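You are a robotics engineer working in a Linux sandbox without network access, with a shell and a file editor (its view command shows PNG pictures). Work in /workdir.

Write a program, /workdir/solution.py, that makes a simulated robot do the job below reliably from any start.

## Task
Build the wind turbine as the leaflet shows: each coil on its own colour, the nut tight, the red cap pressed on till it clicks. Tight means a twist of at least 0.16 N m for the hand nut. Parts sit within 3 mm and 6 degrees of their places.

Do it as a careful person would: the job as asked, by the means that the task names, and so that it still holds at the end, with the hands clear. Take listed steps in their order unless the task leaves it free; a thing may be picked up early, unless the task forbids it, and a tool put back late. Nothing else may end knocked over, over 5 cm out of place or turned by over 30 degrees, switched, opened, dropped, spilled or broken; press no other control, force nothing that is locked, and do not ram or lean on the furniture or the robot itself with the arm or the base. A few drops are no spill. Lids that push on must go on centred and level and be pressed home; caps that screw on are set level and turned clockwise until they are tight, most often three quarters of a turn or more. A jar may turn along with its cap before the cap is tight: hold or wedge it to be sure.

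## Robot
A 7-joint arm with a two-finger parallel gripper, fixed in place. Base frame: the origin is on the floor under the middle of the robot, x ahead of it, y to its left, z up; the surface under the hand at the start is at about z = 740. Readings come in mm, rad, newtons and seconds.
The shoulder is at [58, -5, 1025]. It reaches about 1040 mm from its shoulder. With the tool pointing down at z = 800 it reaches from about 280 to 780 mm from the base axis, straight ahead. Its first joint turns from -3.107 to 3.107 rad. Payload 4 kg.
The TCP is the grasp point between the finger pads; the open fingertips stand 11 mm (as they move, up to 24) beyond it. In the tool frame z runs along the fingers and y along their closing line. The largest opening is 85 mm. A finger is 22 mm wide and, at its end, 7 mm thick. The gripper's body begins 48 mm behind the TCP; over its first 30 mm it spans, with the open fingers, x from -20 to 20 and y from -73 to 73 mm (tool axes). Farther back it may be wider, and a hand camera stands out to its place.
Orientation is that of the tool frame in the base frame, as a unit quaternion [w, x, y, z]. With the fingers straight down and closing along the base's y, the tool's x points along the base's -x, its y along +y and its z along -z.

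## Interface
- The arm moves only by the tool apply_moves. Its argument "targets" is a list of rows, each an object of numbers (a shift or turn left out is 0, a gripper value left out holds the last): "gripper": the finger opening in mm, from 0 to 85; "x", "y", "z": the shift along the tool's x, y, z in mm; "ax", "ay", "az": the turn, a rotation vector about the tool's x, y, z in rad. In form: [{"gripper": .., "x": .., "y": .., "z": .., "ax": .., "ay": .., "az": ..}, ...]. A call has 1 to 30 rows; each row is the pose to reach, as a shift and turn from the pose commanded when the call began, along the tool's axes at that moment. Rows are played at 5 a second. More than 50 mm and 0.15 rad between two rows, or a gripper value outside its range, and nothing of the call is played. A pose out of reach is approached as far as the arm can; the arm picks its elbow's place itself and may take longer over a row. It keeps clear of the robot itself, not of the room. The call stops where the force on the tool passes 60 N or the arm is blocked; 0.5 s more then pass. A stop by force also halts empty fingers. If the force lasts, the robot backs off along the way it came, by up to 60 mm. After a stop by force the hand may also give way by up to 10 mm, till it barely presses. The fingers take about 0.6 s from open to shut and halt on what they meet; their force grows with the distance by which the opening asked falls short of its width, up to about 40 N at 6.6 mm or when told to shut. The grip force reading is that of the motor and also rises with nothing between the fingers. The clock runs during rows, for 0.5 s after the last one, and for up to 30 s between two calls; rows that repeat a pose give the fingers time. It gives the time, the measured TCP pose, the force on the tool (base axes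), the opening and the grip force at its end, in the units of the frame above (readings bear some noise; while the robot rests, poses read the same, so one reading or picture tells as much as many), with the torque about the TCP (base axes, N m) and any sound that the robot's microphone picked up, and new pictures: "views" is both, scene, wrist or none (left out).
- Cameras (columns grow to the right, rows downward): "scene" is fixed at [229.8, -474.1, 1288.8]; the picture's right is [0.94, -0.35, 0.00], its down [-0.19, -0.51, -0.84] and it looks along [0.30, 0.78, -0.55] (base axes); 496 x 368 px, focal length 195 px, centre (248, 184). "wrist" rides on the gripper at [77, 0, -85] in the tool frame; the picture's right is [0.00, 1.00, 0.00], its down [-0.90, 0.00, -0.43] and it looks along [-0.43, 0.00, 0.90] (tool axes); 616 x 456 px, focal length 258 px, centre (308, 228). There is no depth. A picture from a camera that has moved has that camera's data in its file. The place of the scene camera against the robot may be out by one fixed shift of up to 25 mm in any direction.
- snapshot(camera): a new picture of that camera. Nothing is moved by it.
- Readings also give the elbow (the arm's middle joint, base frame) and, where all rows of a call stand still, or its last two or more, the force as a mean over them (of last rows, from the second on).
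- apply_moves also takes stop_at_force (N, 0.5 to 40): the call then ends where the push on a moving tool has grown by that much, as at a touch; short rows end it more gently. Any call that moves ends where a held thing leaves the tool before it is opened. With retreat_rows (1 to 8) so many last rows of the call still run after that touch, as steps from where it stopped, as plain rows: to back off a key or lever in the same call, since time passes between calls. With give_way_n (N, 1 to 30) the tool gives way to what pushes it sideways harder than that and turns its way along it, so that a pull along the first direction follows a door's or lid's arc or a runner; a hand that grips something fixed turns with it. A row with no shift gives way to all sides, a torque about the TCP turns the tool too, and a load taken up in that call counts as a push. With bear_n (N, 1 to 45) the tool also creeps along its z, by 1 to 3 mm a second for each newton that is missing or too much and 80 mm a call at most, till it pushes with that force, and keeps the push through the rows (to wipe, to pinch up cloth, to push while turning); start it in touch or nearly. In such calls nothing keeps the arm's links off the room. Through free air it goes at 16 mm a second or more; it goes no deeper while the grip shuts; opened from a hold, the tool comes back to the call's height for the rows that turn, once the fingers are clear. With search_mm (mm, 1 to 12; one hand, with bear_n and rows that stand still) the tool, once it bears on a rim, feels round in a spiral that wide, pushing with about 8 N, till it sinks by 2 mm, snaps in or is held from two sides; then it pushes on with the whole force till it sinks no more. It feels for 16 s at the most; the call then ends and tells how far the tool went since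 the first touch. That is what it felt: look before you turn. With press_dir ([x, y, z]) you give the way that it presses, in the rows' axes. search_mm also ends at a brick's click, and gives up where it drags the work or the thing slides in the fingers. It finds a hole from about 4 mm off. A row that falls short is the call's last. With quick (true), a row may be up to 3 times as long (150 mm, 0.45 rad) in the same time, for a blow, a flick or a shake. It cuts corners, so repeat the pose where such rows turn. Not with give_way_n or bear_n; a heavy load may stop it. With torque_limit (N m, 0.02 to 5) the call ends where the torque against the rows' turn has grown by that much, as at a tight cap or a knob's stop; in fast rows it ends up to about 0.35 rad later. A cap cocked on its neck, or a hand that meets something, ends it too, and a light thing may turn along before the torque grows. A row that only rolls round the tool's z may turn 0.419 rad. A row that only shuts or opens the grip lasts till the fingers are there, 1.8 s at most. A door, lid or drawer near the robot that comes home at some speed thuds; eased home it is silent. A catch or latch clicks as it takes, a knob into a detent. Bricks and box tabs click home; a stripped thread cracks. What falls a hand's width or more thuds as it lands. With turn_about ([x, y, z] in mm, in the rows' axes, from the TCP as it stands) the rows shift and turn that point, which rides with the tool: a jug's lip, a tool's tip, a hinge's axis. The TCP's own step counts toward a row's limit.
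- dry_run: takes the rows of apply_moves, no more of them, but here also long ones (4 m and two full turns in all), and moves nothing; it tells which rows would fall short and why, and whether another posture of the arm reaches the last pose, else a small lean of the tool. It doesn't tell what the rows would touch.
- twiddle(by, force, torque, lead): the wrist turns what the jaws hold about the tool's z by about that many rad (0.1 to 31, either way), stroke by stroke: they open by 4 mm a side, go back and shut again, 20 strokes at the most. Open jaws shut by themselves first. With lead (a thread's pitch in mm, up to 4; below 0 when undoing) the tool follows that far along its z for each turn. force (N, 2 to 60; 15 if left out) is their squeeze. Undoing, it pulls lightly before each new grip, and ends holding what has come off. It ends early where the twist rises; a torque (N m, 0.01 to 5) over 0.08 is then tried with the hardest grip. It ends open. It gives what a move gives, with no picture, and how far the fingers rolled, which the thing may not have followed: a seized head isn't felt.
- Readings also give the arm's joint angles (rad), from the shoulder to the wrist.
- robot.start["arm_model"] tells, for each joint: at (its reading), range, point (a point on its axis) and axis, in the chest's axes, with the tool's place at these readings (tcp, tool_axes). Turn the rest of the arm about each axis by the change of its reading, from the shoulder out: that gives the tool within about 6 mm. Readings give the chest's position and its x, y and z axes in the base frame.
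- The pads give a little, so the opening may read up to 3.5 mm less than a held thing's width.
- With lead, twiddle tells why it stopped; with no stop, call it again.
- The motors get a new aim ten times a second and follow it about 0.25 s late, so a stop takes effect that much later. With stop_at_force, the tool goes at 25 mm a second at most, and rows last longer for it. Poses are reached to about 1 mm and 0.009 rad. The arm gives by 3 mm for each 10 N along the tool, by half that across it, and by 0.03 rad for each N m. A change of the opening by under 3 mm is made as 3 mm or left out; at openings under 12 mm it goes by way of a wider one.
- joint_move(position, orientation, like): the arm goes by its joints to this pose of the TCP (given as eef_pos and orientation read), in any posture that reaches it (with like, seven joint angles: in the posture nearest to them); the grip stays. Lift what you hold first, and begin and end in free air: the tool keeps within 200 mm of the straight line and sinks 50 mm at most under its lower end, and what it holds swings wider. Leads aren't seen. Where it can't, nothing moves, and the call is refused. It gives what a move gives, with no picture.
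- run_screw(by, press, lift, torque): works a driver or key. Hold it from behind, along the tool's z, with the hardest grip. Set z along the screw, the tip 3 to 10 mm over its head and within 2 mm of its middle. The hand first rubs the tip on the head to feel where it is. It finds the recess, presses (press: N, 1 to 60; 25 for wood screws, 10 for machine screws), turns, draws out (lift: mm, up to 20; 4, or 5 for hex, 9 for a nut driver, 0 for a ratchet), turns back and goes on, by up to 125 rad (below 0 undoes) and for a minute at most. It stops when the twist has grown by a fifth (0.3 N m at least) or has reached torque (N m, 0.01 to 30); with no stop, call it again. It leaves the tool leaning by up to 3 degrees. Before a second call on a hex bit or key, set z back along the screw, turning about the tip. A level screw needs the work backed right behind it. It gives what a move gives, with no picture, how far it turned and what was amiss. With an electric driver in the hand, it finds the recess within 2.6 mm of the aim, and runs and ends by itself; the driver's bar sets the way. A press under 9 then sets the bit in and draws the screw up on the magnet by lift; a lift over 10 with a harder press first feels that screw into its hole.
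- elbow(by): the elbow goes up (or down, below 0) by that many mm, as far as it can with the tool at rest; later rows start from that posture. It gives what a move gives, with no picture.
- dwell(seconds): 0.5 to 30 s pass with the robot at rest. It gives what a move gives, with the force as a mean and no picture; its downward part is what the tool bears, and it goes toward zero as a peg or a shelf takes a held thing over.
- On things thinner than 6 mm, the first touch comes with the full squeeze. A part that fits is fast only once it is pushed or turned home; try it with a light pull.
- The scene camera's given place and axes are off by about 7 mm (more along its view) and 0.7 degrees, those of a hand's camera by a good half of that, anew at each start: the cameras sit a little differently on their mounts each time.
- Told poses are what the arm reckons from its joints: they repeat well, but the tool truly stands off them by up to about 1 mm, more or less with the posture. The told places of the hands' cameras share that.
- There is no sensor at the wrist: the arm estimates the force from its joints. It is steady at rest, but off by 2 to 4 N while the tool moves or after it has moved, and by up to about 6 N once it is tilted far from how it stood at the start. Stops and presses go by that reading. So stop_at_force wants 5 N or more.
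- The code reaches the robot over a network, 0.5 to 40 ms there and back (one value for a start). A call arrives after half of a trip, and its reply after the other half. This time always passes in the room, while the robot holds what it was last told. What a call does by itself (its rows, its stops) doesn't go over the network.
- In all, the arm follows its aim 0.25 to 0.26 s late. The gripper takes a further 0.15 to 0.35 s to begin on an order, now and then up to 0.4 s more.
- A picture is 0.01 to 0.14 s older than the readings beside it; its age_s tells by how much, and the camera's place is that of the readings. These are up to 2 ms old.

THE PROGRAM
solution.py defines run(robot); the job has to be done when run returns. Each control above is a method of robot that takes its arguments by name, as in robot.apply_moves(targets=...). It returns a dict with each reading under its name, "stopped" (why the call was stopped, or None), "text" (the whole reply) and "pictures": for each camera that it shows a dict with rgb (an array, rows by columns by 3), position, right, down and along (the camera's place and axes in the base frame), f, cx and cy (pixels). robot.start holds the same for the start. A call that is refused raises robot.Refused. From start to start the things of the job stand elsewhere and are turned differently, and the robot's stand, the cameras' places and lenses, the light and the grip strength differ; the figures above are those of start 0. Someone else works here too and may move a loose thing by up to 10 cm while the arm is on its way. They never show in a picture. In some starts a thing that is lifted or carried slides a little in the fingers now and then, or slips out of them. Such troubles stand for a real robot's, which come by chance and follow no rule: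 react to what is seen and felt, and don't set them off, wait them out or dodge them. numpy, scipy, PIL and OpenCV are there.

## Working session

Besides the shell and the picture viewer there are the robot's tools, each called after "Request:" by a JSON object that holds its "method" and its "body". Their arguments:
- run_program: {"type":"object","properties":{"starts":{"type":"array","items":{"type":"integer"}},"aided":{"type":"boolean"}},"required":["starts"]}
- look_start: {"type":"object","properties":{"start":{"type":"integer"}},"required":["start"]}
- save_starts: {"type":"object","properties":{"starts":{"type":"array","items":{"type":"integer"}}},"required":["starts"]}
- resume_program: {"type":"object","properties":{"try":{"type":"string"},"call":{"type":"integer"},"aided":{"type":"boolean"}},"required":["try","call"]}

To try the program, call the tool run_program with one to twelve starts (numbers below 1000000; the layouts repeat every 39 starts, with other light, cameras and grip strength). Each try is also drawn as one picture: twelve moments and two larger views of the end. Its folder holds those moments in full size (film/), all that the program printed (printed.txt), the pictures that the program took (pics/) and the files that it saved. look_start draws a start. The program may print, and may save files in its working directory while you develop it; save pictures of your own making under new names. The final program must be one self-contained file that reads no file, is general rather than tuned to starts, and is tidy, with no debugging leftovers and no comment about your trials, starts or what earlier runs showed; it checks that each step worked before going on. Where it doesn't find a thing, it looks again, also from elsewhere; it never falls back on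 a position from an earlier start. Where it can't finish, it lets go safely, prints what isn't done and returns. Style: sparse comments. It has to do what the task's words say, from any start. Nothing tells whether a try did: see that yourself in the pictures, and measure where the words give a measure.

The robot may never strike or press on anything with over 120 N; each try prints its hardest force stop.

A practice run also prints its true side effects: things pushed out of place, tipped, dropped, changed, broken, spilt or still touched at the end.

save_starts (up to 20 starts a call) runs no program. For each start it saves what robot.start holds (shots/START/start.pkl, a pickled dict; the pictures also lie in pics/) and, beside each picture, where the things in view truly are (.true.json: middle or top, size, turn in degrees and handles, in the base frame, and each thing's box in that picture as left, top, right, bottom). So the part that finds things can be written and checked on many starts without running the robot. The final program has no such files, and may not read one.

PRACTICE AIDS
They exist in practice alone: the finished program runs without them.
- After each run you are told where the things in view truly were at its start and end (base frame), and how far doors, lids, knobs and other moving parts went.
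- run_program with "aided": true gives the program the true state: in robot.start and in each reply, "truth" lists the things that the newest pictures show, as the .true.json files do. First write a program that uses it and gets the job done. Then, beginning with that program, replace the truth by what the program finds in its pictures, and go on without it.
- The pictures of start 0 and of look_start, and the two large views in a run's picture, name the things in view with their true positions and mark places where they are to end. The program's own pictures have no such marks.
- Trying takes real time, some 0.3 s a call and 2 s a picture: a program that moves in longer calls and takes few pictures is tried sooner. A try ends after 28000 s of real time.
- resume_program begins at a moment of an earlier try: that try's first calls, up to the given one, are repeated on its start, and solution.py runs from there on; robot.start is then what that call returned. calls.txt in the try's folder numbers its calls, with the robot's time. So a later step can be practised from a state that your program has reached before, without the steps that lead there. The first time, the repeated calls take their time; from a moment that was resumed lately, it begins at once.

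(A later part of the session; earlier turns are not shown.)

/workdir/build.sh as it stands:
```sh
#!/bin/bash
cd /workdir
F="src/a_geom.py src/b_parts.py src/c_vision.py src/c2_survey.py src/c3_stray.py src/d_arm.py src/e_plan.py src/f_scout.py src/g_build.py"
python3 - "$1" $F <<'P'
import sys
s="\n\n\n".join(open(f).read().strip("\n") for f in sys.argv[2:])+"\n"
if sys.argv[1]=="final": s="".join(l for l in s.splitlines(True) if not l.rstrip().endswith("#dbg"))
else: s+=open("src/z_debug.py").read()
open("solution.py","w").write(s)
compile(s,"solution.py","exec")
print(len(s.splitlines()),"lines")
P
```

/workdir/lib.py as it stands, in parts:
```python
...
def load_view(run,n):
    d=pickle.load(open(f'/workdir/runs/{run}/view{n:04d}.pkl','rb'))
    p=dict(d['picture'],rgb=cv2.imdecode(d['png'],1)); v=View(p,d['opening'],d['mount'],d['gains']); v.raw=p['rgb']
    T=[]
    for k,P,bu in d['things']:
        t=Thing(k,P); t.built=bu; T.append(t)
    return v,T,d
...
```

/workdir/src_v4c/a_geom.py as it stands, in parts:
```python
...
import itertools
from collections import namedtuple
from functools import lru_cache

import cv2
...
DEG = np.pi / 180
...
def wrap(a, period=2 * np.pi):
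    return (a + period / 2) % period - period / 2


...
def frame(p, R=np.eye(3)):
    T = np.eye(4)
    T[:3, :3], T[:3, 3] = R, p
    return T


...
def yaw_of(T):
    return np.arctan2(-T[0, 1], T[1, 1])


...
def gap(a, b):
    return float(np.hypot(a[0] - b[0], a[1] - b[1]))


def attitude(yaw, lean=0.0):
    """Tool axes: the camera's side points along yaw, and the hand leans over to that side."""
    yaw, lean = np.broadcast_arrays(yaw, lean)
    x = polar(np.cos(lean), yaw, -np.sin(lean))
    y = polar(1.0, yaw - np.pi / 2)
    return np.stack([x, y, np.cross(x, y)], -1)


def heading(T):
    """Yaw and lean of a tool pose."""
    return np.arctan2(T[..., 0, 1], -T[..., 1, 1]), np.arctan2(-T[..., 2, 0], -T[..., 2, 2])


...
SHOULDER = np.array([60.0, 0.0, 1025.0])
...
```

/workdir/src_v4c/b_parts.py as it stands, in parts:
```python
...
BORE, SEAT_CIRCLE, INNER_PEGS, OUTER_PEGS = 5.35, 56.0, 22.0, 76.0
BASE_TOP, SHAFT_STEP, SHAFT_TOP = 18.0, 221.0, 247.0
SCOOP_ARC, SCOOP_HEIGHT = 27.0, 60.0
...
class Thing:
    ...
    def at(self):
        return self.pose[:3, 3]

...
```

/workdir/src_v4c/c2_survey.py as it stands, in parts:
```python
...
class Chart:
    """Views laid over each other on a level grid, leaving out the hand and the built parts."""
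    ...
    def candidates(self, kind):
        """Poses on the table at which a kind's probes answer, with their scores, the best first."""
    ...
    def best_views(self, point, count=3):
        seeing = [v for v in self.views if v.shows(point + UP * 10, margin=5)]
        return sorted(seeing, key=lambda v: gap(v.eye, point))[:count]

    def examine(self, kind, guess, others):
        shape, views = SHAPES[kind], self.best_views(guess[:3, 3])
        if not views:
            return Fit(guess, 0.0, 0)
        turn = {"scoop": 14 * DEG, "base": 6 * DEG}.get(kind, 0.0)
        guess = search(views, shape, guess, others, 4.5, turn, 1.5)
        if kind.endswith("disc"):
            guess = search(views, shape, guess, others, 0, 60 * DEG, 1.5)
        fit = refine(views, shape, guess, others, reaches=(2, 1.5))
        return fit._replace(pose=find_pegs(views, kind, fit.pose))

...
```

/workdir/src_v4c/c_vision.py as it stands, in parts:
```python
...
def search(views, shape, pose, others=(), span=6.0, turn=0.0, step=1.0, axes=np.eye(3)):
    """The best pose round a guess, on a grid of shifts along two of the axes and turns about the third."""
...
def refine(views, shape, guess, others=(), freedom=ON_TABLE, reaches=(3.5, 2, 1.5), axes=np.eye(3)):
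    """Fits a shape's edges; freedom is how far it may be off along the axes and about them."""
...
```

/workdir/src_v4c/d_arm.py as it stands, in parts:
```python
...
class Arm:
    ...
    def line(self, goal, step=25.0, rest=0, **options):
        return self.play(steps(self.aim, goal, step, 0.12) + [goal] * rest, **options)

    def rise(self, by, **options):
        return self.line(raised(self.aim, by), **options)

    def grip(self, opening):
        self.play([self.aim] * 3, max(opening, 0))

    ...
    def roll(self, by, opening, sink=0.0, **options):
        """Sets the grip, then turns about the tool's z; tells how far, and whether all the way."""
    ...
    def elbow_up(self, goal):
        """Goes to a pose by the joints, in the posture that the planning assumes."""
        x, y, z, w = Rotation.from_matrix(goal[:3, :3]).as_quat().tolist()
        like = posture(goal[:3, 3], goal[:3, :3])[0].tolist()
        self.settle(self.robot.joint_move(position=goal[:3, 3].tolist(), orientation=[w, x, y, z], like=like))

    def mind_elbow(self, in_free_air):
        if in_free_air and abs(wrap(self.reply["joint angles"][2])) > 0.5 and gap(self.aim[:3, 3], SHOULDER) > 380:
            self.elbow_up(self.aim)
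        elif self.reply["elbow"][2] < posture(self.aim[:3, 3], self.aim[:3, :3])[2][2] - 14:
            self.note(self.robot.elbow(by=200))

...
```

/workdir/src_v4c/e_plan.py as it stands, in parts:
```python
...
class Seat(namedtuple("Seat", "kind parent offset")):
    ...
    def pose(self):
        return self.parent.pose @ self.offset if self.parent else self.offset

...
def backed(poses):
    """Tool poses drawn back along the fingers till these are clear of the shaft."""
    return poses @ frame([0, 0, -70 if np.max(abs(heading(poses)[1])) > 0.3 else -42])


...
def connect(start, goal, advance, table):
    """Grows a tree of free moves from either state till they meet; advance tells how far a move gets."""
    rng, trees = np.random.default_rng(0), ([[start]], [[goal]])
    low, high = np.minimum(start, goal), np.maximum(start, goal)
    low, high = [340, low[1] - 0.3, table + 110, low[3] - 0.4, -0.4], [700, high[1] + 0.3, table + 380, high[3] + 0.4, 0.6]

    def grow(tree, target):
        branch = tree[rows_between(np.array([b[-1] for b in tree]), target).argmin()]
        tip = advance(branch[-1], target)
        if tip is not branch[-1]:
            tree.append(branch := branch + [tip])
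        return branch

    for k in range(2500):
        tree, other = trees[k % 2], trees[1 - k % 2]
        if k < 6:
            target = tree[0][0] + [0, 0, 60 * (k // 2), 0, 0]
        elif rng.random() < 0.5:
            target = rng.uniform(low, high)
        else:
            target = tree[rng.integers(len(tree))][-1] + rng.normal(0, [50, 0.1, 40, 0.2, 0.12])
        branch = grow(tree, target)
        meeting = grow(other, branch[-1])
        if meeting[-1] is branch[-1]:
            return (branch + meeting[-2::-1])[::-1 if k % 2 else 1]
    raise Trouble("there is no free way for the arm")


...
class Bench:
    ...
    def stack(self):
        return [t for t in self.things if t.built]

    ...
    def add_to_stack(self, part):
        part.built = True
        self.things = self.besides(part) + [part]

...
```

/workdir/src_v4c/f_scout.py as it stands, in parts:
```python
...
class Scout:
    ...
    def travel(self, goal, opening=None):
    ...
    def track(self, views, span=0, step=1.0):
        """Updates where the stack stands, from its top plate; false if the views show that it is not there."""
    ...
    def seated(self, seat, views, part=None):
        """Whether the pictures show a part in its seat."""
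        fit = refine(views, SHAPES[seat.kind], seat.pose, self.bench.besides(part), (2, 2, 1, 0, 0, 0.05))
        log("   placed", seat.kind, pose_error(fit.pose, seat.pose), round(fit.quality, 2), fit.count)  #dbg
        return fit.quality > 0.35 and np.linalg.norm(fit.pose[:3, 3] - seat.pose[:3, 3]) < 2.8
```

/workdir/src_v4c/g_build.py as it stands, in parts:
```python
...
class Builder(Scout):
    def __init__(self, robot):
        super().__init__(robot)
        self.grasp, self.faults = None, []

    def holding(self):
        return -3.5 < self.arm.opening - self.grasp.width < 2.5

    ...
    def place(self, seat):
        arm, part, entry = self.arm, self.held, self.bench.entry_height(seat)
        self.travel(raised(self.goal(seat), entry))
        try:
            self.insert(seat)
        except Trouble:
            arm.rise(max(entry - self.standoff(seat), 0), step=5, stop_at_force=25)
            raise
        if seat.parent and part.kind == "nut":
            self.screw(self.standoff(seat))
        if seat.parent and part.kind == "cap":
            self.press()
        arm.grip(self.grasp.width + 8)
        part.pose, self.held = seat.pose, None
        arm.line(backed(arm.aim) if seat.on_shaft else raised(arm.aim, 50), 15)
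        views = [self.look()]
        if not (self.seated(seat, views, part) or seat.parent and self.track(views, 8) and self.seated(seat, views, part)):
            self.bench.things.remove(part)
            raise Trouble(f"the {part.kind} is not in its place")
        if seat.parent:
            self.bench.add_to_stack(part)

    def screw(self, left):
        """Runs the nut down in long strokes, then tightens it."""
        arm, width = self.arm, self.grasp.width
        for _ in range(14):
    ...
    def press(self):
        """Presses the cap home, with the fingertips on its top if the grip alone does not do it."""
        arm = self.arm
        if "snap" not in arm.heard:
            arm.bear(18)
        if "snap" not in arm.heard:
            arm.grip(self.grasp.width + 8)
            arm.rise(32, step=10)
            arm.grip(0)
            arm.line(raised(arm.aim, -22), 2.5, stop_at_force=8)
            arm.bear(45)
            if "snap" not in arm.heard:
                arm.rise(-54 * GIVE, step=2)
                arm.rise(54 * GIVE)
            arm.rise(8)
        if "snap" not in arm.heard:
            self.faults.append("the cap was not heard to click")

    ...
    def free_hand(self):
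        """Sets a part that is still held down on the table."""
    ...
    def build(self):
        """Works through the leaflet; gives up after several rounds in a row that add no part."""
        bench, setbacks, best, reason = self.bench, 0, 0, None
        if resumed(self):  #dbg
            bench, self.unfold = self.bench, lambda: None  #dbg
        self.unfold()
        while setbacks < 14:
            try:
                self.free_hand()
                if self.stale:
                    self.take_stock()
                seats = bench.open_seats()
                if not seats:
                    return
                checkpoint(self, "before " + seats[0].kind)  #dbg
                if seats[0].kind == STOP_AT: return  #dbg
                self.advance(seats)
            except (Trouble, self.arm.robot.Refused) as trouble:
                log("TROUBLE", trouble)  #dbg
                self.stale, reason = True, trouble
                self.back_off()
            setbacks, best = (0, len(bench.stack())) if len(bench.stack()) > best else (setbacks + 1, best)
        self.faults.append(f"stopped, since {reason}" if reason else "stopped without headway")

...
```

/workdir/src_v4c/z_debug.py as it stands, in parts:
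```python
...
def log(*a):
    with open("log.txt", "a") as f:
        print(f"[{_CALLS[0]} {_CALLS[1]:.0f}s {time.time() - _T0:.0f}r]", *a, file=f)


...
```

```bash
cd /workdir; cat > t15.py <<'E'
from lib import *
run='023_start19'
ns=[n for n in sorted(int(f[-8:-4]) for f in glob.glob(f'runs/{run}/view*.pkl')) if 43<=n<=70]
L=[load_view(run,n) for n in ns]
V=[v for v,_,_ in L if abs(v.tool[2,3]-1040)<5 and abs(heading(v.tool)[0])<0.05]
print(ns,len(V))
T=L[0][1]; stack=[t for t in T if t.built]
print([(t.kind,t.at.round()) for t in T if 'disc' in t.kind or t.built])
ch=Chart(V,stack[0].at[2],stack[1:])
for kind in ('magnet disc','pegged disc','cover disc'):
  for g,s in itertools.islice(ch.candidates(kind),6):
    f=ch.examine(kind,g,stack); print(kind,g[:3,3],round(s,2),'->',f.pose[:3,3],round(yaw_of(f.pose)/DEG),round(f.quality,2),f.count,[v.eye.round() for v in ch.best_views(g[:3,3])])
E
OMP_NUM_THREADS=1 python3 t15.py; sed -n 33,115p runs/023_start19/log.txt | cut -c1-200
```

```text
[46, 48, 50, 52, 55, 57, 59, 61, 63, 65, 67, 70] 10
[('base', array([640.,  99., 740.])), ('cover disc', array([647., 551., 740.])), ('pegged disc', array([ 656., -131.,  740.])), ('magnet disc', array([655., 311., 740.]))]
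magnet disc [654.   310.5  740.08] 1.11 -> [651.27 307.44 740.08] 43 0.18 670 [array([ 654.,  309., 1145.]), array([ 611.,   97., 1143.]), array([ 654.,   79., 1145.])]
magnet disc [798.    96.   740.08] 0.58 -> [796.68  93.64 740.08] 45 0.08 655 [array([ 654.,   79., 1145.]), array([ 611.,   97., 1143.]), array([ 654.,  309., 1145.])]
magnet disc [799.5  -64.5  740.08] 0.5 -> [801.82 -60.26 740.08] 70 0.06 683 [array([ 655., -151., 1145.]), array([ 654.,   79., 1145.]), array([ 611.,   97., 1143.])]
magnet disc [ 490.5  -166.5   740.08] 0.5 -> [ 491.6  -171.69  740.08] 29 0.07 643 [array([ 391., -151., 1145.]), array([ 655., -151., 1145.]), array([ 391., -381., 1145.])]
magnet disc [511.5  -69.   740.08] 0.5 -> [508.57 -67.95 740.08] -12 0.06 658 [array([ 391., -151., 1145.]), array([ 655., -151., 1145.]), array([ 391.,   78., 1145.])]
magnet disc [681.    34.5  740.08] 0.46 -> [678.18  37.01 740.08] 122 0.08 398 [array([ 654.,   79., 1145.]), array([ 611.,   97., 1143.]), array([ 655., -151., 1145.])]
pegged disc [ 657.   -132.    740.08] 1.44 -> [ 656.38 -130.89  740.08] 59 1.0 467 [array([ 655., -151., 1145.]), array([ 654.,   79., 1145.]), array([ 611.,   97., 1143.])]
pegged disc [645.   550.5  740.08] 1.05 -> [647.06 551.24 740.08] 53 0.99 462 [array([ 654.,  309., 1145.]), array([ 392.,  518., 1147.]), array([ 391.,  308., 1146.])]
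pegged disc [642.    97.5  740.08] 0.91 -> [639.8   94.78 740.08] -2 1.0 12 [array([ 654.,   79., 1145.]), array([ 611.,   97., 1143.]), array([ 654.,  309., 1145.])]
pegged disc [ 450.   -327.    740.08] 0.56 -> [ 447.94 -324.57  740.08] 43 0.11 443 [array([ 391., -381., 1145.]), array([ 391., -151., 1145.]), array([ 391.,   78., 1145.])]
pegged disc [ 561.   -112.5   740.08] 0.56 -> [ 560.75 -115.14  740.08] 51 0.14 439 [array([ 655., -151., 1145.]), array([ 391., -151., 1145.]), array([ 611.,   97., 1143.])]
pegged disc [453.    75.   740.08] 0.55 -> [447.99  74.44 740.08] -2 0.14 458 [array([ 391.,   78., 1145.]), array([ 611.,   97., 1143.]), array([ 391., -151., 1145.])]
cover disc [646.5  550.5  740.08] 1.61 -> [646.85 550.99 740.08] 53 1.0 465 [array([ 654.,  309., 1145.]), array([ 392.,  518., 1147.]), array([ 391.,  308., 1146.])]
cover disc [894.   -21.   740.08] 0.48 -> [899.47 -17.02 740.08] 43 0.15 404 [array([ 654.,   79., 1145.]), array([ 655., -151., 1145.]), array([ 611.,   97., 1143.])]
cover disc [490.5  102.   740.08] 0.48 -> [485.86 107.94 740.08] 0 0.14 355 [array([ 391.,   78., 1145.]), array([ 611.,   97., 1143.]), array([ 654.,   79., 1145.])]
cover disc [570.   168.   740.08] 0.46 -> [575.17 173.02 740.08] 52 0.17 326 [array([ 611.,   97., 1143.]), array([ 654.,   79., 1145.]), array([ 391.,   78., 1145.])]
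cover disc [643.5   67.5  740.08] 0.45 -> [644.85  72.21 740.08] -16 0.05 265 [array([ 654.,   79., 1145.]), array([ 611.,   97., 1143.]), array([ 655., -151., 1145.])]
cover disc [340.5  129.   740.08] 0.45 -> [335.97 133.48 740.08] 20 0.1 458 [array([ 391.,   78., 1145.]), array([ 391., -151., 1145.]), array([ 392.,  518., 1147.])]
[37 92s 114r] SURVEY missing {}
[37 92s 114r]    found cover disc [646.62 551.23 740.08] 53.2 0.98
[37 92s 114r]    found pegged disc [ 656.15 -130.99  740.08] 58.7 1.0
[37 92s 114r]    found magnet disc [654.8  311.48 740.08] 44.0 0.98
[37 92s 114r]    found scoop [ 617.7  -384.87  740.08] -34.9 0.93
[37 92s 114r]    found scoop [ 536.18 -361.11  740.08] -94.7 0.93
[37 92s 114r]    found scoop [ 471.01 -210.84  740.08] -105.8 0.9
[37 92s 114r]    found scoop [ 447.53 -140.25  740.08] 25.8 0.88
[37 92s 114r]    found scoop [471.05 -34.16 740.08] 62.5 0.88
[37 92s 114r]    found scoop [405.2  -17.83 740.08] 91.4 0.82
[37 92s 114r]    found blue coil [410.47 559.09 740.08] -0.0 1.0
[37 92s 114r]    found red coil [506.13 180.59 740.08] -0.0 1.0
[37 92s 114r]    found bearing [490.69 130.87 740.08] -0.0 1.0
[37 92s 114r]    found bearing [474.73 437.1  740.08] -0.0 1.0
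[37 92s 114r]    found cap [779.98 158.3  740.08] -0.0 0.99
[37 92s 114r]    found yellow coil [420.31 113.83 740.08] -0.0 0.99
[37 92s 114r]    found blue coil [431.69 171.14 740.08] -0.0 0.99
[37 92s 114r]    found yellow coil [509.5  238.26 740.08] -0.0 0.98
[37 92s 114r]    found red coil [422.6  342.83 740.08] -0.0 0.96
[37 92s 114r]    found bush [460.73  46.73 740.08] -0.0 0.82
[37 92s 114r]    found nut [ 768.03 -325.01  740.08] -0.0 0.99
[37 92s 115r] CHECKPOINT before yellow coil
[37 92s 117r] plan yellow coil 0 11.2 [0, 0]
[37 92s 117r] travel 39 rows to [508.74  27.93 847.25  72.07  -0.  ]
[40 116s 126r]    pic [-0.29, 0.04, -0.46, -0.1, 0.1, -0.32] q [ 0.3  0.7 -0.4  1.6  0.3  0.9  1. ] F [2.9 0.7 1.1]
[40 116s 127r]    sight yellow coil [-0.2, 0.3, 0.0, 0.0, 0.0, 0.0] 0.98 55
[42 119s 128r]    pic [-0.12, -0.41, -0.03, -0.11, 0.1, -0.29] q [ 0.3  0.8 -0.3  1.6  0.3  0.8  1. ] F [2.3 0.  2.7]
[42 119s 128r] DOUBT yellow coil [509.3  238.56 740.08] 55 0.5626683
[42 119s 128r] TROUBLE something has been moved
[44 130s 132r] travel 20 rows to [ 482.91  -51.9  1040.08   51.9   -25.  ]
[46 135s 135r]    pic [-0.92, 0.48, -0.67, -0.04, -0.07, -0.02] q [-1.1  0.3  0.1  1.6 -0.5  1.1  1.4] F [ 1.2 -1.4  0.8]
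[46 135s 135r] travel 8 rows to [ 333.62  -26.72 1040.08   26.72  -25.  ]
[48 138s 137r]    pic [-0.63, -0.06, -0.62, -0.07, -0.1, -0.04] q [-0.9 -0.2 -0.1  2.1 -0.4  0.9  1. ] F [0.1 0.  0.1]
[48 138s 137r] travel 7 rows to [ 308.55   15.03 1040.08  -15.03  -25.  ]
[50 142s 139r]    pic [-0.67, -0.15, -0.25, 0.09, 0.0, -0.02] q [-0.2 -0.3 -0.5  2.2 -0.   0.8 -0.2] F [2.6 1.7 0.8]
[50 142s 139r] travel 8 rows to [ 430.     46.13 1040.08  -46.13  -25.  ]
[52 145s 141r]    pic [-0.7, -0.28, 0.07, 0.06, -0.1, -0.05] q [ 0.2  0.3 -1.1  1.8  0.7  1.2 -1.6] F [ 2.3 -0.1  0.4]
[53 148s 142r] travel 7 rows to [ 599.34   60.18 1040.08  -60.18  -25.  ]
[55 151s 144r]    pic [-0.53, -0.14, 0.86, -0.05, -0.07, -0.03] q [ 1.2  0.6 -0.   1.1  0.5  1.3 -1.4] F [ 1.8 -1.2  1. ]
[55 151s 144r] travel 10 rows to [ 640.08   28.97 1040.08  -28.97  -25.  ]
[57 154s 146r]    pic [0.0, 0.15, -0.36, -0.09, -0.02, -0.06] q [ 0.6  0.6 -0.1  1.2  0.3  1.  -0.8] F [ 1.8 -0.7  0.7]
[57 154s 146r] travel 7 rows to [ 565.69    8.13 1040.08   -8.13  -25.  ]
[59 157s 147r]    pic [0.14, 0.56, -0.4, 0.13, -0.0, 0.09] q [ 0.1  0.3 -0.1  1.6  0.2  0.8 -0.3] F [-0.7 -1.3  1.6]
[59 157s 147r] travel 7 rows to [ 579.74  -15.   1040.08   15.    -25.  ]
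[61 160s 149r]    pic [0.66, 0.62, -0.77, 0.12, -0.01, 0.06] q [-0.4  0.4 -0.1  1.5 -0.1  0.8  0.4] F [ 1.1 -0.4  1.2]
[61 160s 149r] travel 7 rows to [ 676.76  -34.16 1040.08   34.16  -25.  ]
[63 163s 150r]    pic [0.51, -0.05, -0.2, 0.09, 0.02, 0.07] q [-0.8  0.7 -0.1  1.  -0.2  1.1  0.8] F [ 0.5 -1.7  0.7]
[63 163s 151r]    track base [0.06, -0.18, -0.25, 0.0, 0.0, -0.02] 1.0 516
[63 163s 151r] travel 16 rows to [ 519.85   10.93 1039.83  -10.93  -22.  ]
[65 167s 153r]    pic [0.72, -0.26, -0.65, 0.05, -0.25, -0.18] q [ 0.2  0.3 -0.1  1.6  0.2  0.9 -0.3] F [ 0.1 -0.7  1.8]
[65 167s 153r]    track base [-0.08, 0.26, -0.15, 0.0, 0.0, 0.05] 1.0 176
[65 167s 164r] travel 24 rows to [462.51  30.34 853.08 135.    15.  ]
[67 182s 170r]    pic [0.52, -0.14, -0.32, 0.13, 0.28, -0.16] q [ 0.3  0.6 -0.6  1.9  0.8  0.8  1.5] F [ 0.7 -1.4 -0.2]
[68 184s 171r] travel 10 rows to [428.4   29.14 853.08  71.2    5.  ]
[70 187s 172r]    pic [0.83, -0.66, -0.96, -0.03, -0.04, -0.04] q [ 0.5  0.5 -0.1  1.8  0.2  0.8  1.1] F [ 0.7  0.3 -0.4]
[70 187s 173r] travel 11 rows to [481.49  10.   918.08  20.34 -25.  ]
[72 192s 175r]    pic [0.05, -0.99, -0.4, 0.19, -0.02, -0.1] q [ 0.   0.3 -0.   2.  -0.5  0.4  0.9] F [ 0.7 -1.2  1. ]
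[72 192s 175r] travel 11 rows to [441.11  31.98 853.08 -71.64   5.  ]
[74 196s 178r]    pic [0.59, -0.1, 0.13, -0.21, 0.04, 0.17] q [ 1.   0.6  0.7  1.8 -0.6  1.  -0.7] F [2.4 0.7 0.4]
[75 197s 179r] travel 10 rows to [ 462.51   30.34  853.08 -135.     15.  ]
[77 201s 181r]    pic [-0.12, -0.45, -0.27, -0.2, 0.04, 0.16] q [ 0.8  0.5  0.5  1.9 -0.8  0.7 -1.6] F [-0.2  0.4 -0.4]
[77 201s 185r]    stray yellow coil free 0.98 [458.9  233.65 747.72] 1 -> 0.99 [458.97 233.72 748.08] 0 275
[77 201s 185r] SURVEY missing {'magnet disc': 1}
[77 201s 185r]    found cover disc [646.85 550.99 740.08] 53.1 1.0
[77 201s 185r]    found pegged disc [ 656.43 -130.77  740.08] 58.7 1.0
[77 201s 185r]    found scoop [405.16 -18.02 740.08] 91.6 0.93
[77 201s 185r]    found scoop [ 470.97 -211.02  740.08] -105.5 0.91
[77 201s 185r]    found scoop [ 617.55 -384.21  740.08] -34.7 0.91
[77 201s 185r]    found scoop [471.01 -34.68 740.08] 62.2 0.9
[77 201s 185r]    found scoop [ 536.11 -360.87  740.08] -95.1 0.9
[77 201s 185r]    found scoop [ 447.45 -139.88  740.08] 26.3 0.89
[77 201s 185r]    found blue coil [431.58 170.95 740.08] -0.0 1.0
[77 201s 185r]    found blue coil [410.51 559.12 740.08] -0.0 1.0
[77 201s 185r]    found red coil [422.59 342.79 740.08] -0.0 1.0
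[77 201s 185r]    found bearing [490.78 130.69 740.08] -0.0 1.0
[77 201s 185r]    found bearing [474.65 436.78 740.08] -0.0 1.0
[77 201s 185r]    found yellow coil [420.17 113.62 740.08] -0.0 0.99
[77 201s 185r]    found red coil [505.93 180.37 740.08] -0.0 0.99
[77 201s 185r]    found cap [780.14 158.42 740.08] -0.0 0.97
[77 201s 185r]    found bush [460.76  46.74 740.08] -0.0 0.68
[77 201s 185r]    found nut [ 768.   -324.82  740.08] -0.0 0.92
[77 201s 185r]    found yellow coil [458.97 233.72 740.08] 0.0 0
[77 201s 285r] SUSPECT magnet disc [654.   309.   763.34] 7
```

```bash
cd /workdir; python3 - <<'E'
import re
p='src/c2_survey.py'; s=open(p).read()
old=s[s.index('        turn = {"scoop": 14 * DEG'):s.index('        fit = refine(views, shape, guess, others, reaches=(2, 1.5))\n        return fit._replace')]
new='''        turn = {"scoop": 14, "base": 6}.get(kind, 60 if shape.period else 0)
        guess = search(views, shape, guess, others, 4.5, turn * DEG, 1.5)
'''
s=s.replace(old,new); open(p,'w').write(s)
E
time OMP_NUM_THREADS=1 python3 t15.py | cut -c1-110; cat t6.py; cat ev.sh ev2.sh
```

```text
[46, 48, 50, 52, 55, 57, 59, 61, 63, 65, 67, 70] 10
[('base', array([640.,  99., 740.])), ('cover disc', array([647., 551., 740.])), ('pegged disc', array([ 656.,
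magnet disc [654.   310.5  740.08] 1.11 -> [654.81 311.34 740.08] 44 0.98 675 [array([ 654.,  309., 1145.]), a
magnet disc [798.    96.   740.08] 0.58 -> [802.41  92.21 740.08] 35 0.1 660 [array([ 654.,   79., 1145.]), ar
magnet disc [799.5  -64.5  740.08] 0.5 -> [804.99 -62.37 740.08] 66 0.07 683 [array([ 655., -151., 1145.]), ar
magnet disc [ 490.5  -166.5   740.08] 0.5 -> [ 491.54 -171.59  740.08] 149 0.08 644 [array([ 391., -151., 1145
magnet disc [511.5  -69.   740.08] 0.5 -> [514.28 -74.39 740.08] 74 0.08 662 [array([ 391., -151., 1145.]), ar
magnet disc [681.    34.5  740.08] 0.46 -> [680.21  37.96 740.08] 4 0.07 399 [array([ 654.,   79., 1145.]), ar
pegged disc [ 657.   -132.    740.08] 1.44 -> [ 656.41 -130.86  740.08] 59 1.0 467 [array([ 655., -151., 1145.
pegged disc [645.   550.5  740.08] 1.05 -> [647.06 551.24 740.08] 53 0.99 462 [array([ 654.,  309., 1145.]), a
pegged disc [642.    97.5  740.08] 0.91 -> [637.5   93.   740.08] 0 0.0 0 [array([ 654.,   79., 1145.]), array
pegged disc [ 450.   -327.    740.08] 0.56 -> [ 447.87 -323.02  740.08] 42 0.11 446 [array([ 391., -381., 1145
pegged disc [ 561.   -112.5   740.08] 0.56 -> [ 560.75 -115.14  740.08] 51 0.14 439 [array([ 655., -151., 1145
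pegged disc [453.    75.   740.08] 0.55 -> [453.63  78.94 740.08] -17 0.13 461 [array([ 391.,   78., 1145.]), 
cover disc [646.5  550.5  740.08] 1.61 -> [646.85 550.99 740.08] 53 1.0 465 [array([ 654.,  309., 1145.]), arr
cover disc [894.   -21.   740.08] 0.48 -> [899.5  -19.11 740.08] 40 0.17 408 [array([ 654.,   79., 1145.]), ar
cover disc [490.5  102.   740.08] 0.48 -> [486.01 100.04 740.08] -55 0.11 388 [array([ 391.,   78., 1145.]), a
cover disc [570.   168.   740.08] 0.46 -> [575.17 173.02 740.08] 52 0.17 326 [array([ 611.,   97., 1143.]), ar
cover disc [643.5   67.5  740.08] 0.45 -> [644.27  71.78 740.08] -31 0.04 252 [array([ 654.,   79., 1145.]), a
cover disc [340.5  129.   740.08] 0.45 -> [345.07 129.23 740.08] -10 0.13 445 [array([ 391.,   78., 1145.]), a
from lib import *
sets=pickle.load(open('v/sets.pkl','rb'))
def load_set(run,S,nxt):
    _,T,d=load_view(run,nxt); V=[]
    for n in S:
        v,_,dd=load_view(run,n); v.tint(d['gains']/dd['gains']); v.remount(d['mount']); V.append(v)
    return V,T
if __name__=='__main__':
  for run,S,nxt in sets[int(sys.argv[1])::2]:
    if len(S)<8: continue
    V,T=load_set(run,S,nxt); stack=[t for t in T if t.built]; t0=time.process_time()
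    ch=Chart(V,stack[0].at[2],stack[1:]); F=ch.find(Bench.missing(stack),stack)
    low={}
    for t in F: low[t.kind.split()[-1]]=min(low.get(t.kind.split()[-1],9),round(float(t.merit),2))
    new=[(t.kind,t.at.round().tolist()) for t in F if not any(u.kind==t.kind and gap(u.at,t.at)<4 for u in T)]
    print(run,S[0],{k:n for k,n in Bench.missing(stack+F).items() if n},low,new,round(time.process_time()-t0),flush=True)
#!/bin/bash
for r in "$@"; do echo "== $r"; grep -E "TROUBLE|SHORT|DOUBT|SLID|HEARD|PULL|rss|SURVEY| bear |down " $r/log.txt | grep -vE "down -?[01]\.|rose to the torque" | sed -E 's/stopped in row/row/; s/the force on the tool changed.*/force/; s/; the commanded.*//; s/ [0-9]+s ([0-9]+r)\]/]/; s/\{.search_mm.: 3.5\}/S/' | cut -c1-100; done
#!/bin/bash
for r in "$@"; do echo "== $r"; grep -E "JOBS|DROP|TROUBLE|DOUBT|HEARD|PULL|rss|SURVEY|SUSPECT|stray|UPRIGHT|Error|placed|SHORT" $r/log.txt | grep -vE "rose to the torque" | sed -E 's/stopped in row/row/; s/the force on the tool changed.*/force/; s/; the commanded.*//; s/ [0-9]+s ([0-9]+r)\]/]/; s/np.str_//g; s/placed (.*) \[.*\]/placed \1/' | cut -c1-150; done
real	0m7.669s
user	0m7.672s
sys	0m0.128s
```

```bash
cd /workdir; python3 - <<'E'
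def sub(p,a,b):
    s=open(p).read(); assert s.count(a)==1,(p,a,s.count(a)); open(p,'w').write(s.replace(a,b))
sub('src/d_arm.py','''        if in_free_air and abs(wrap(self.reply["joint angles"][2])) > 0.5 and gap(self.aim[:3, 3], SHOULDER) > 380:
            self.elbow_up(self.aim)
        elif self.reply["elbow"][2]''','''        if in_free_air and abs(wrap(self.reply["joint angles"][2])) > 0.5 and gap(self.aim[:3, 3], SHOULDER) > 380:
            with suppress(self.robot.Refused):
                self.elbow_up(self.aim)
        if self.reply["elbow"][2]''')
sub('src/a_geom.py','from collections import namedtuple\n','from collections import namedtuple\nfrom contextlib import suppress\n')
sub('src/g_build.py','''        if seat.parent:
            self.bench.add_to_stack(part)

    def screw''','''        if seat.parent:
            self.bench.add_to_stack(part)
        # A part that is laid on its side may roll.
        self.stale |= part.slant > 0.3

    def screw''')
sub('src/g_build.py','''        self.grasp, self.faults = None, []
''','''        self.grasp, self.faults = None, []
        # Pictures that make no sense can upset the fitting, too.
        self.mishaps = (Trouble, robot.Refused, ValueError, IndexError)
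''')
sub('src/g_build.py','''            except (Trouble, self.arm.robot.Refused) as trouble:
                log("TROUBLE", trouble)  #dbg
''','''            except self.mishaps as trouble:
                log("TROUBLE", trouble, "" if isinstance(trouble, Trouble) else "Error " + __import__("traceback").format_exc())  #dbg
''')
sub('src/g_build.py','''        try:
            self.free_hand()
            self.travel(frame([380, 0, self.bench.table + 330], attitude(0, 0)))
        except (Trouble, self.arm.robot.Refused) as trouble:
''','''        arm = self.arm
        with suppress(*self.mishaps):
            self.free_hand()
        try:
            if self.held:
                self.held.pose = arm.pose @ self.in_hand
                arm.rise(self.bench.table - self.held.bottom, step=4, stop_at_force=8)
                arm.grip(self.grasp.width + 8)
                self.held = None
                arm.line(backed(arm.aim), 15)
            self.travel(frame([380, 0, self.bench.table + 330], attitude(0, 0)))
        except self.mishaps as trouble:
''')
E
(OMP_NUM_THREADS=1 python3 t6.py 0 > v/t6a.txt 2>&1 &) ; OMP_NUM_THREADS=1 timeout 550 python3 t6.py 1 > v/t6b.txt 2>&1; sleep 5; cat v/t6a.txt v/t6b.txt | cut -c1-250
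```

```text
017_start12 5 {} {'disc': 0.97, 'scoop': 0.85, 'coil': 0.98, 'bearing': 1.0, 'cap': 1.0, 'bush': 0.71, 'nut': 0.98} [] 10
017_start5 5 {} {'disc': 0.98, 'scoop': 0.86, 'coil': 0.98, 'bearing': 1.0, 'cap': 0.95, 'bush': 0.92, 'nut': 0.93} [] 9
017_start5 229 {} {'disc': 0.98, 'scoop': 0.88, 'bearing': 1.0, 'cap': 0.93, 'bush': 0.89, 'nut': 0.92} [] 10
017_start5 533 {} {'cap': 0.95, 'nut': 0.89} [] 2
017_start8 5 {} {'disc': 0.98, 'scoop': 0.87, 'coil': 0.98, 'bearing': 0.93, 'cap': 0.99, 'bush': 0.89, 'nut': 1.0} [] 9
017_start9 5 {} {'disc': 0.98, 'scoop': 0.85, 'coil': 0.96, 'bearing': 1.0, 'cap': 1.0, 'bush': 0.87, 'nut': 0.95} [] 8
018_start1 77 {} {'disc': 0.99, 'scoop': 0.88, 'coil': 0.98, 'bearing': 1.0, 'cap': 0.97, 'bush': 0.65, 'nut': 0.94} [] 11
018_start13 74 {} {'disc': 0.99, 'scoop': 0.89, 'coil': 0.99, 'bearing': 1.0, 'cap': 1.0, 'bush': 0.69, 'nut': 0.86} [] 11
018_start15 42 {} {'disc': 0.94, 'scoop': 0.9, 'coil': 0.99, 'bearing': 1.0, 'cap': 1.0, 'bush': 0.71, 'nut': 0.86} [('nut', [589.0, -273.0, 739.0])] 10
018_start15 301 {} {'disc': 0.99, 'scoop': 0.83, 'bearing': 1.0, 'cap': 0.99, 'bush': 0.88, 'nut': 0.97} [] 8
018_start16 230 {} {'disc': 0.93, 'scoop': 0.89, 'cap': 1.0, 'bearing': 0.97, 'bush': 0.94, 'nut': 0.87} [('nut', [419.0, -229.0, 740.0])] 9
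018_start17 5 {} {'disc': 0.74, 'scoop': 0.88, 'coil': 0.96, 'bearing': 1.0, 'cap': 1.0, 'bush': 0.87, 'nut': 1.0} [] 10
017_start14 5 {} {'disc': 0.93, 'scoop': 0.83, 'coil': 0.94, 'bearing': 0.98, 'cap': 1.0, 'bush': 0.89, 'nut': 0.95} [] 10
017_start6 5 {} {'disc': 0.97, 'scoop': 0.84, 'coil': 0.93, 'bearing': 1.0, 'cap': 0.95, 'bush': 0.87, 'nut': 1.0} [] 9
017_start8 509 {} {'cap': 1.0} [] 2
018_start1 5 {} {'disc': 0.99, 'scoop': 0.86, 'coil': 0.98, 'bearing': 1.0, 'cap': 0.95, 'bush': 0.9, 'nut': 0.92} [] 10
018_start13 5 {} {'disc': 0.97, 'scoop': 0.89, 'coil': 0.98, 'bearing': 1.0, 'cap': 1.0, 'bush': 0.84, 'nut': 0.94} [] 10
018_start15 5 {} {'disc': 0.98, 'scoop': 0.87, 'coil': 0.97, 'bearing': 1.0, 'cap': 0.99, 'bush': 0.85, 'nut': 0.9} [] 9
018_start15 135 {} {'disc': 0.95, 'scoop': 0.83, 'coil': 1.0, 'bearing': 1.0, 'cap': 1.0, 'bush': 0.93, 'nut': 0.95} [('nut', [589.0, -273.0, 740.0])] 11
018_start16 5 {} {'disc': 0.92, 'scoop': 0.92, 'coil': 1.0, 'bearing': 1.0, 'cap': 1.0, 'bush': 0.95, 'nut': 0.91} [('nut', [419.0, -229.0, 741.0])] 10
018_start16 370 {} {'cap': 0.98, 'nut': 0.92} [] 4
018_start17 76 {} {'disc': 0.79, 'scoop': 0.89, 'coil': 0.98, 'bearing': 1.0, 'cap': 1.0, 'bush': 0.95, 'nut': 0.97} [] 10
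018_start4 5 {} {'disc': 0.99, 'scoop': 0.87, 'coil': 0.97, 'bearing': 1.0, 'cap': 0.96, 'bush': 0.89, 'nut': 0.95} [] 10
018_start4 326 {} {'disc': 1.0, 'scoop': 0.94, 'bearing': 1.0, 'cap': 0.99, 'bush': 0.74, 'nut': 0.9} [] 10
018_start4 389 {} {'disc': 0.99, 'scoop': 0.94, 'bearing': 1.0, 'cap': 0.99, 'bush': 0.89, 'nut': 0.79} [] 7
```

```bash
cd /workdir; ./build.sh final; awk 'length>120{print FILENAME": "FNR": "length}' solution.py; python3 - <<'E'
import ast,re
s=open('/workdir/solution.py').read(); t=ast.parse(s)
names=set()
for n in ast.walk(t):
    if isinstance(n,(ast.FunctionDef,ast.ClassDef)): names.add(n.name)
    if isinstance(n,ast.Name) and isinstance(n.ctx,ast.Store): names.add(n.id)
    if isinstance(n,ast.Attribute) and isinstance(n.ctx,ast.Store): names.add(n.attr)
    if isinstance(n,ast.alias): names.add(n.asname or n.name)
    if isinstance(n,ast.arg): names.add(n.arg)
print([n for n in names if len(re.findall(r'\b'+n+r'\b',s))<2])
E
python3 -m pyflakes solution.py 2>&1 | head; grep -n "log(\|keep(\|checkpoint\|open(" solution.py | head
```

```text
1877 lines
solution.py: 1078: 123
solution.py: 1737: 123
['SHAFT_STEP']
python3.13: No module named pyflakes
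```

```bash
cd /workdir; python3 - <<'E'
def sub(p,a,b):
    s=open(p).read(); assert s.count(a)==1,(p,a,s.count(a)); open(p,'w').write(s.replace(a,b))
sub('src/b_parts.py' if 'SHAFT_STEP' in open('src/b_parts.py').read() else 'src/a_geom.py','BASE_TOP, SHAFT_STEP, SHAFT_TOP = 18.0, 221.0, 247.0','BASE_TOP, SHAFT_TOP = 18.0, 247.0')
sub('src/e_plan.py','''    low, high = [340, low[1] - 0.3, table + 110, low[3] - 0.4, -0.4], [700, high[1] + 0.3, table + 380, high[3] + 0.4, 0.6]
''','''    low = [340, low[1] - 0.3, table + 110, low[3] - 0.4, -0.4]
    high = [700, high[1] + 0.3, table + 380, high[3] + 0.4, 0.6]
''')
sub('src/g_build.py','''        if not (self.seated(seat, views, part) or seat.parent and self.track(views, 8) and self.seated(seat, views, part)):
''','''        if not (self.seated(seat, views, part)
                or seat.parent and self.track(views, 8) and self.seated(seat, views, part)):
''')
E
./build.sh; rm -rf src_v5a; cp -r src src_v5a; df -h /workdir | tail -1; free -m
```

```text
2019 lines
/dev/vda        252G  5.8G   76G   8% /
               total        used        free      shared  buff/cache   available
Mem:            3984         339        3201          13         688        3645
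Swap:              0           0           0
```

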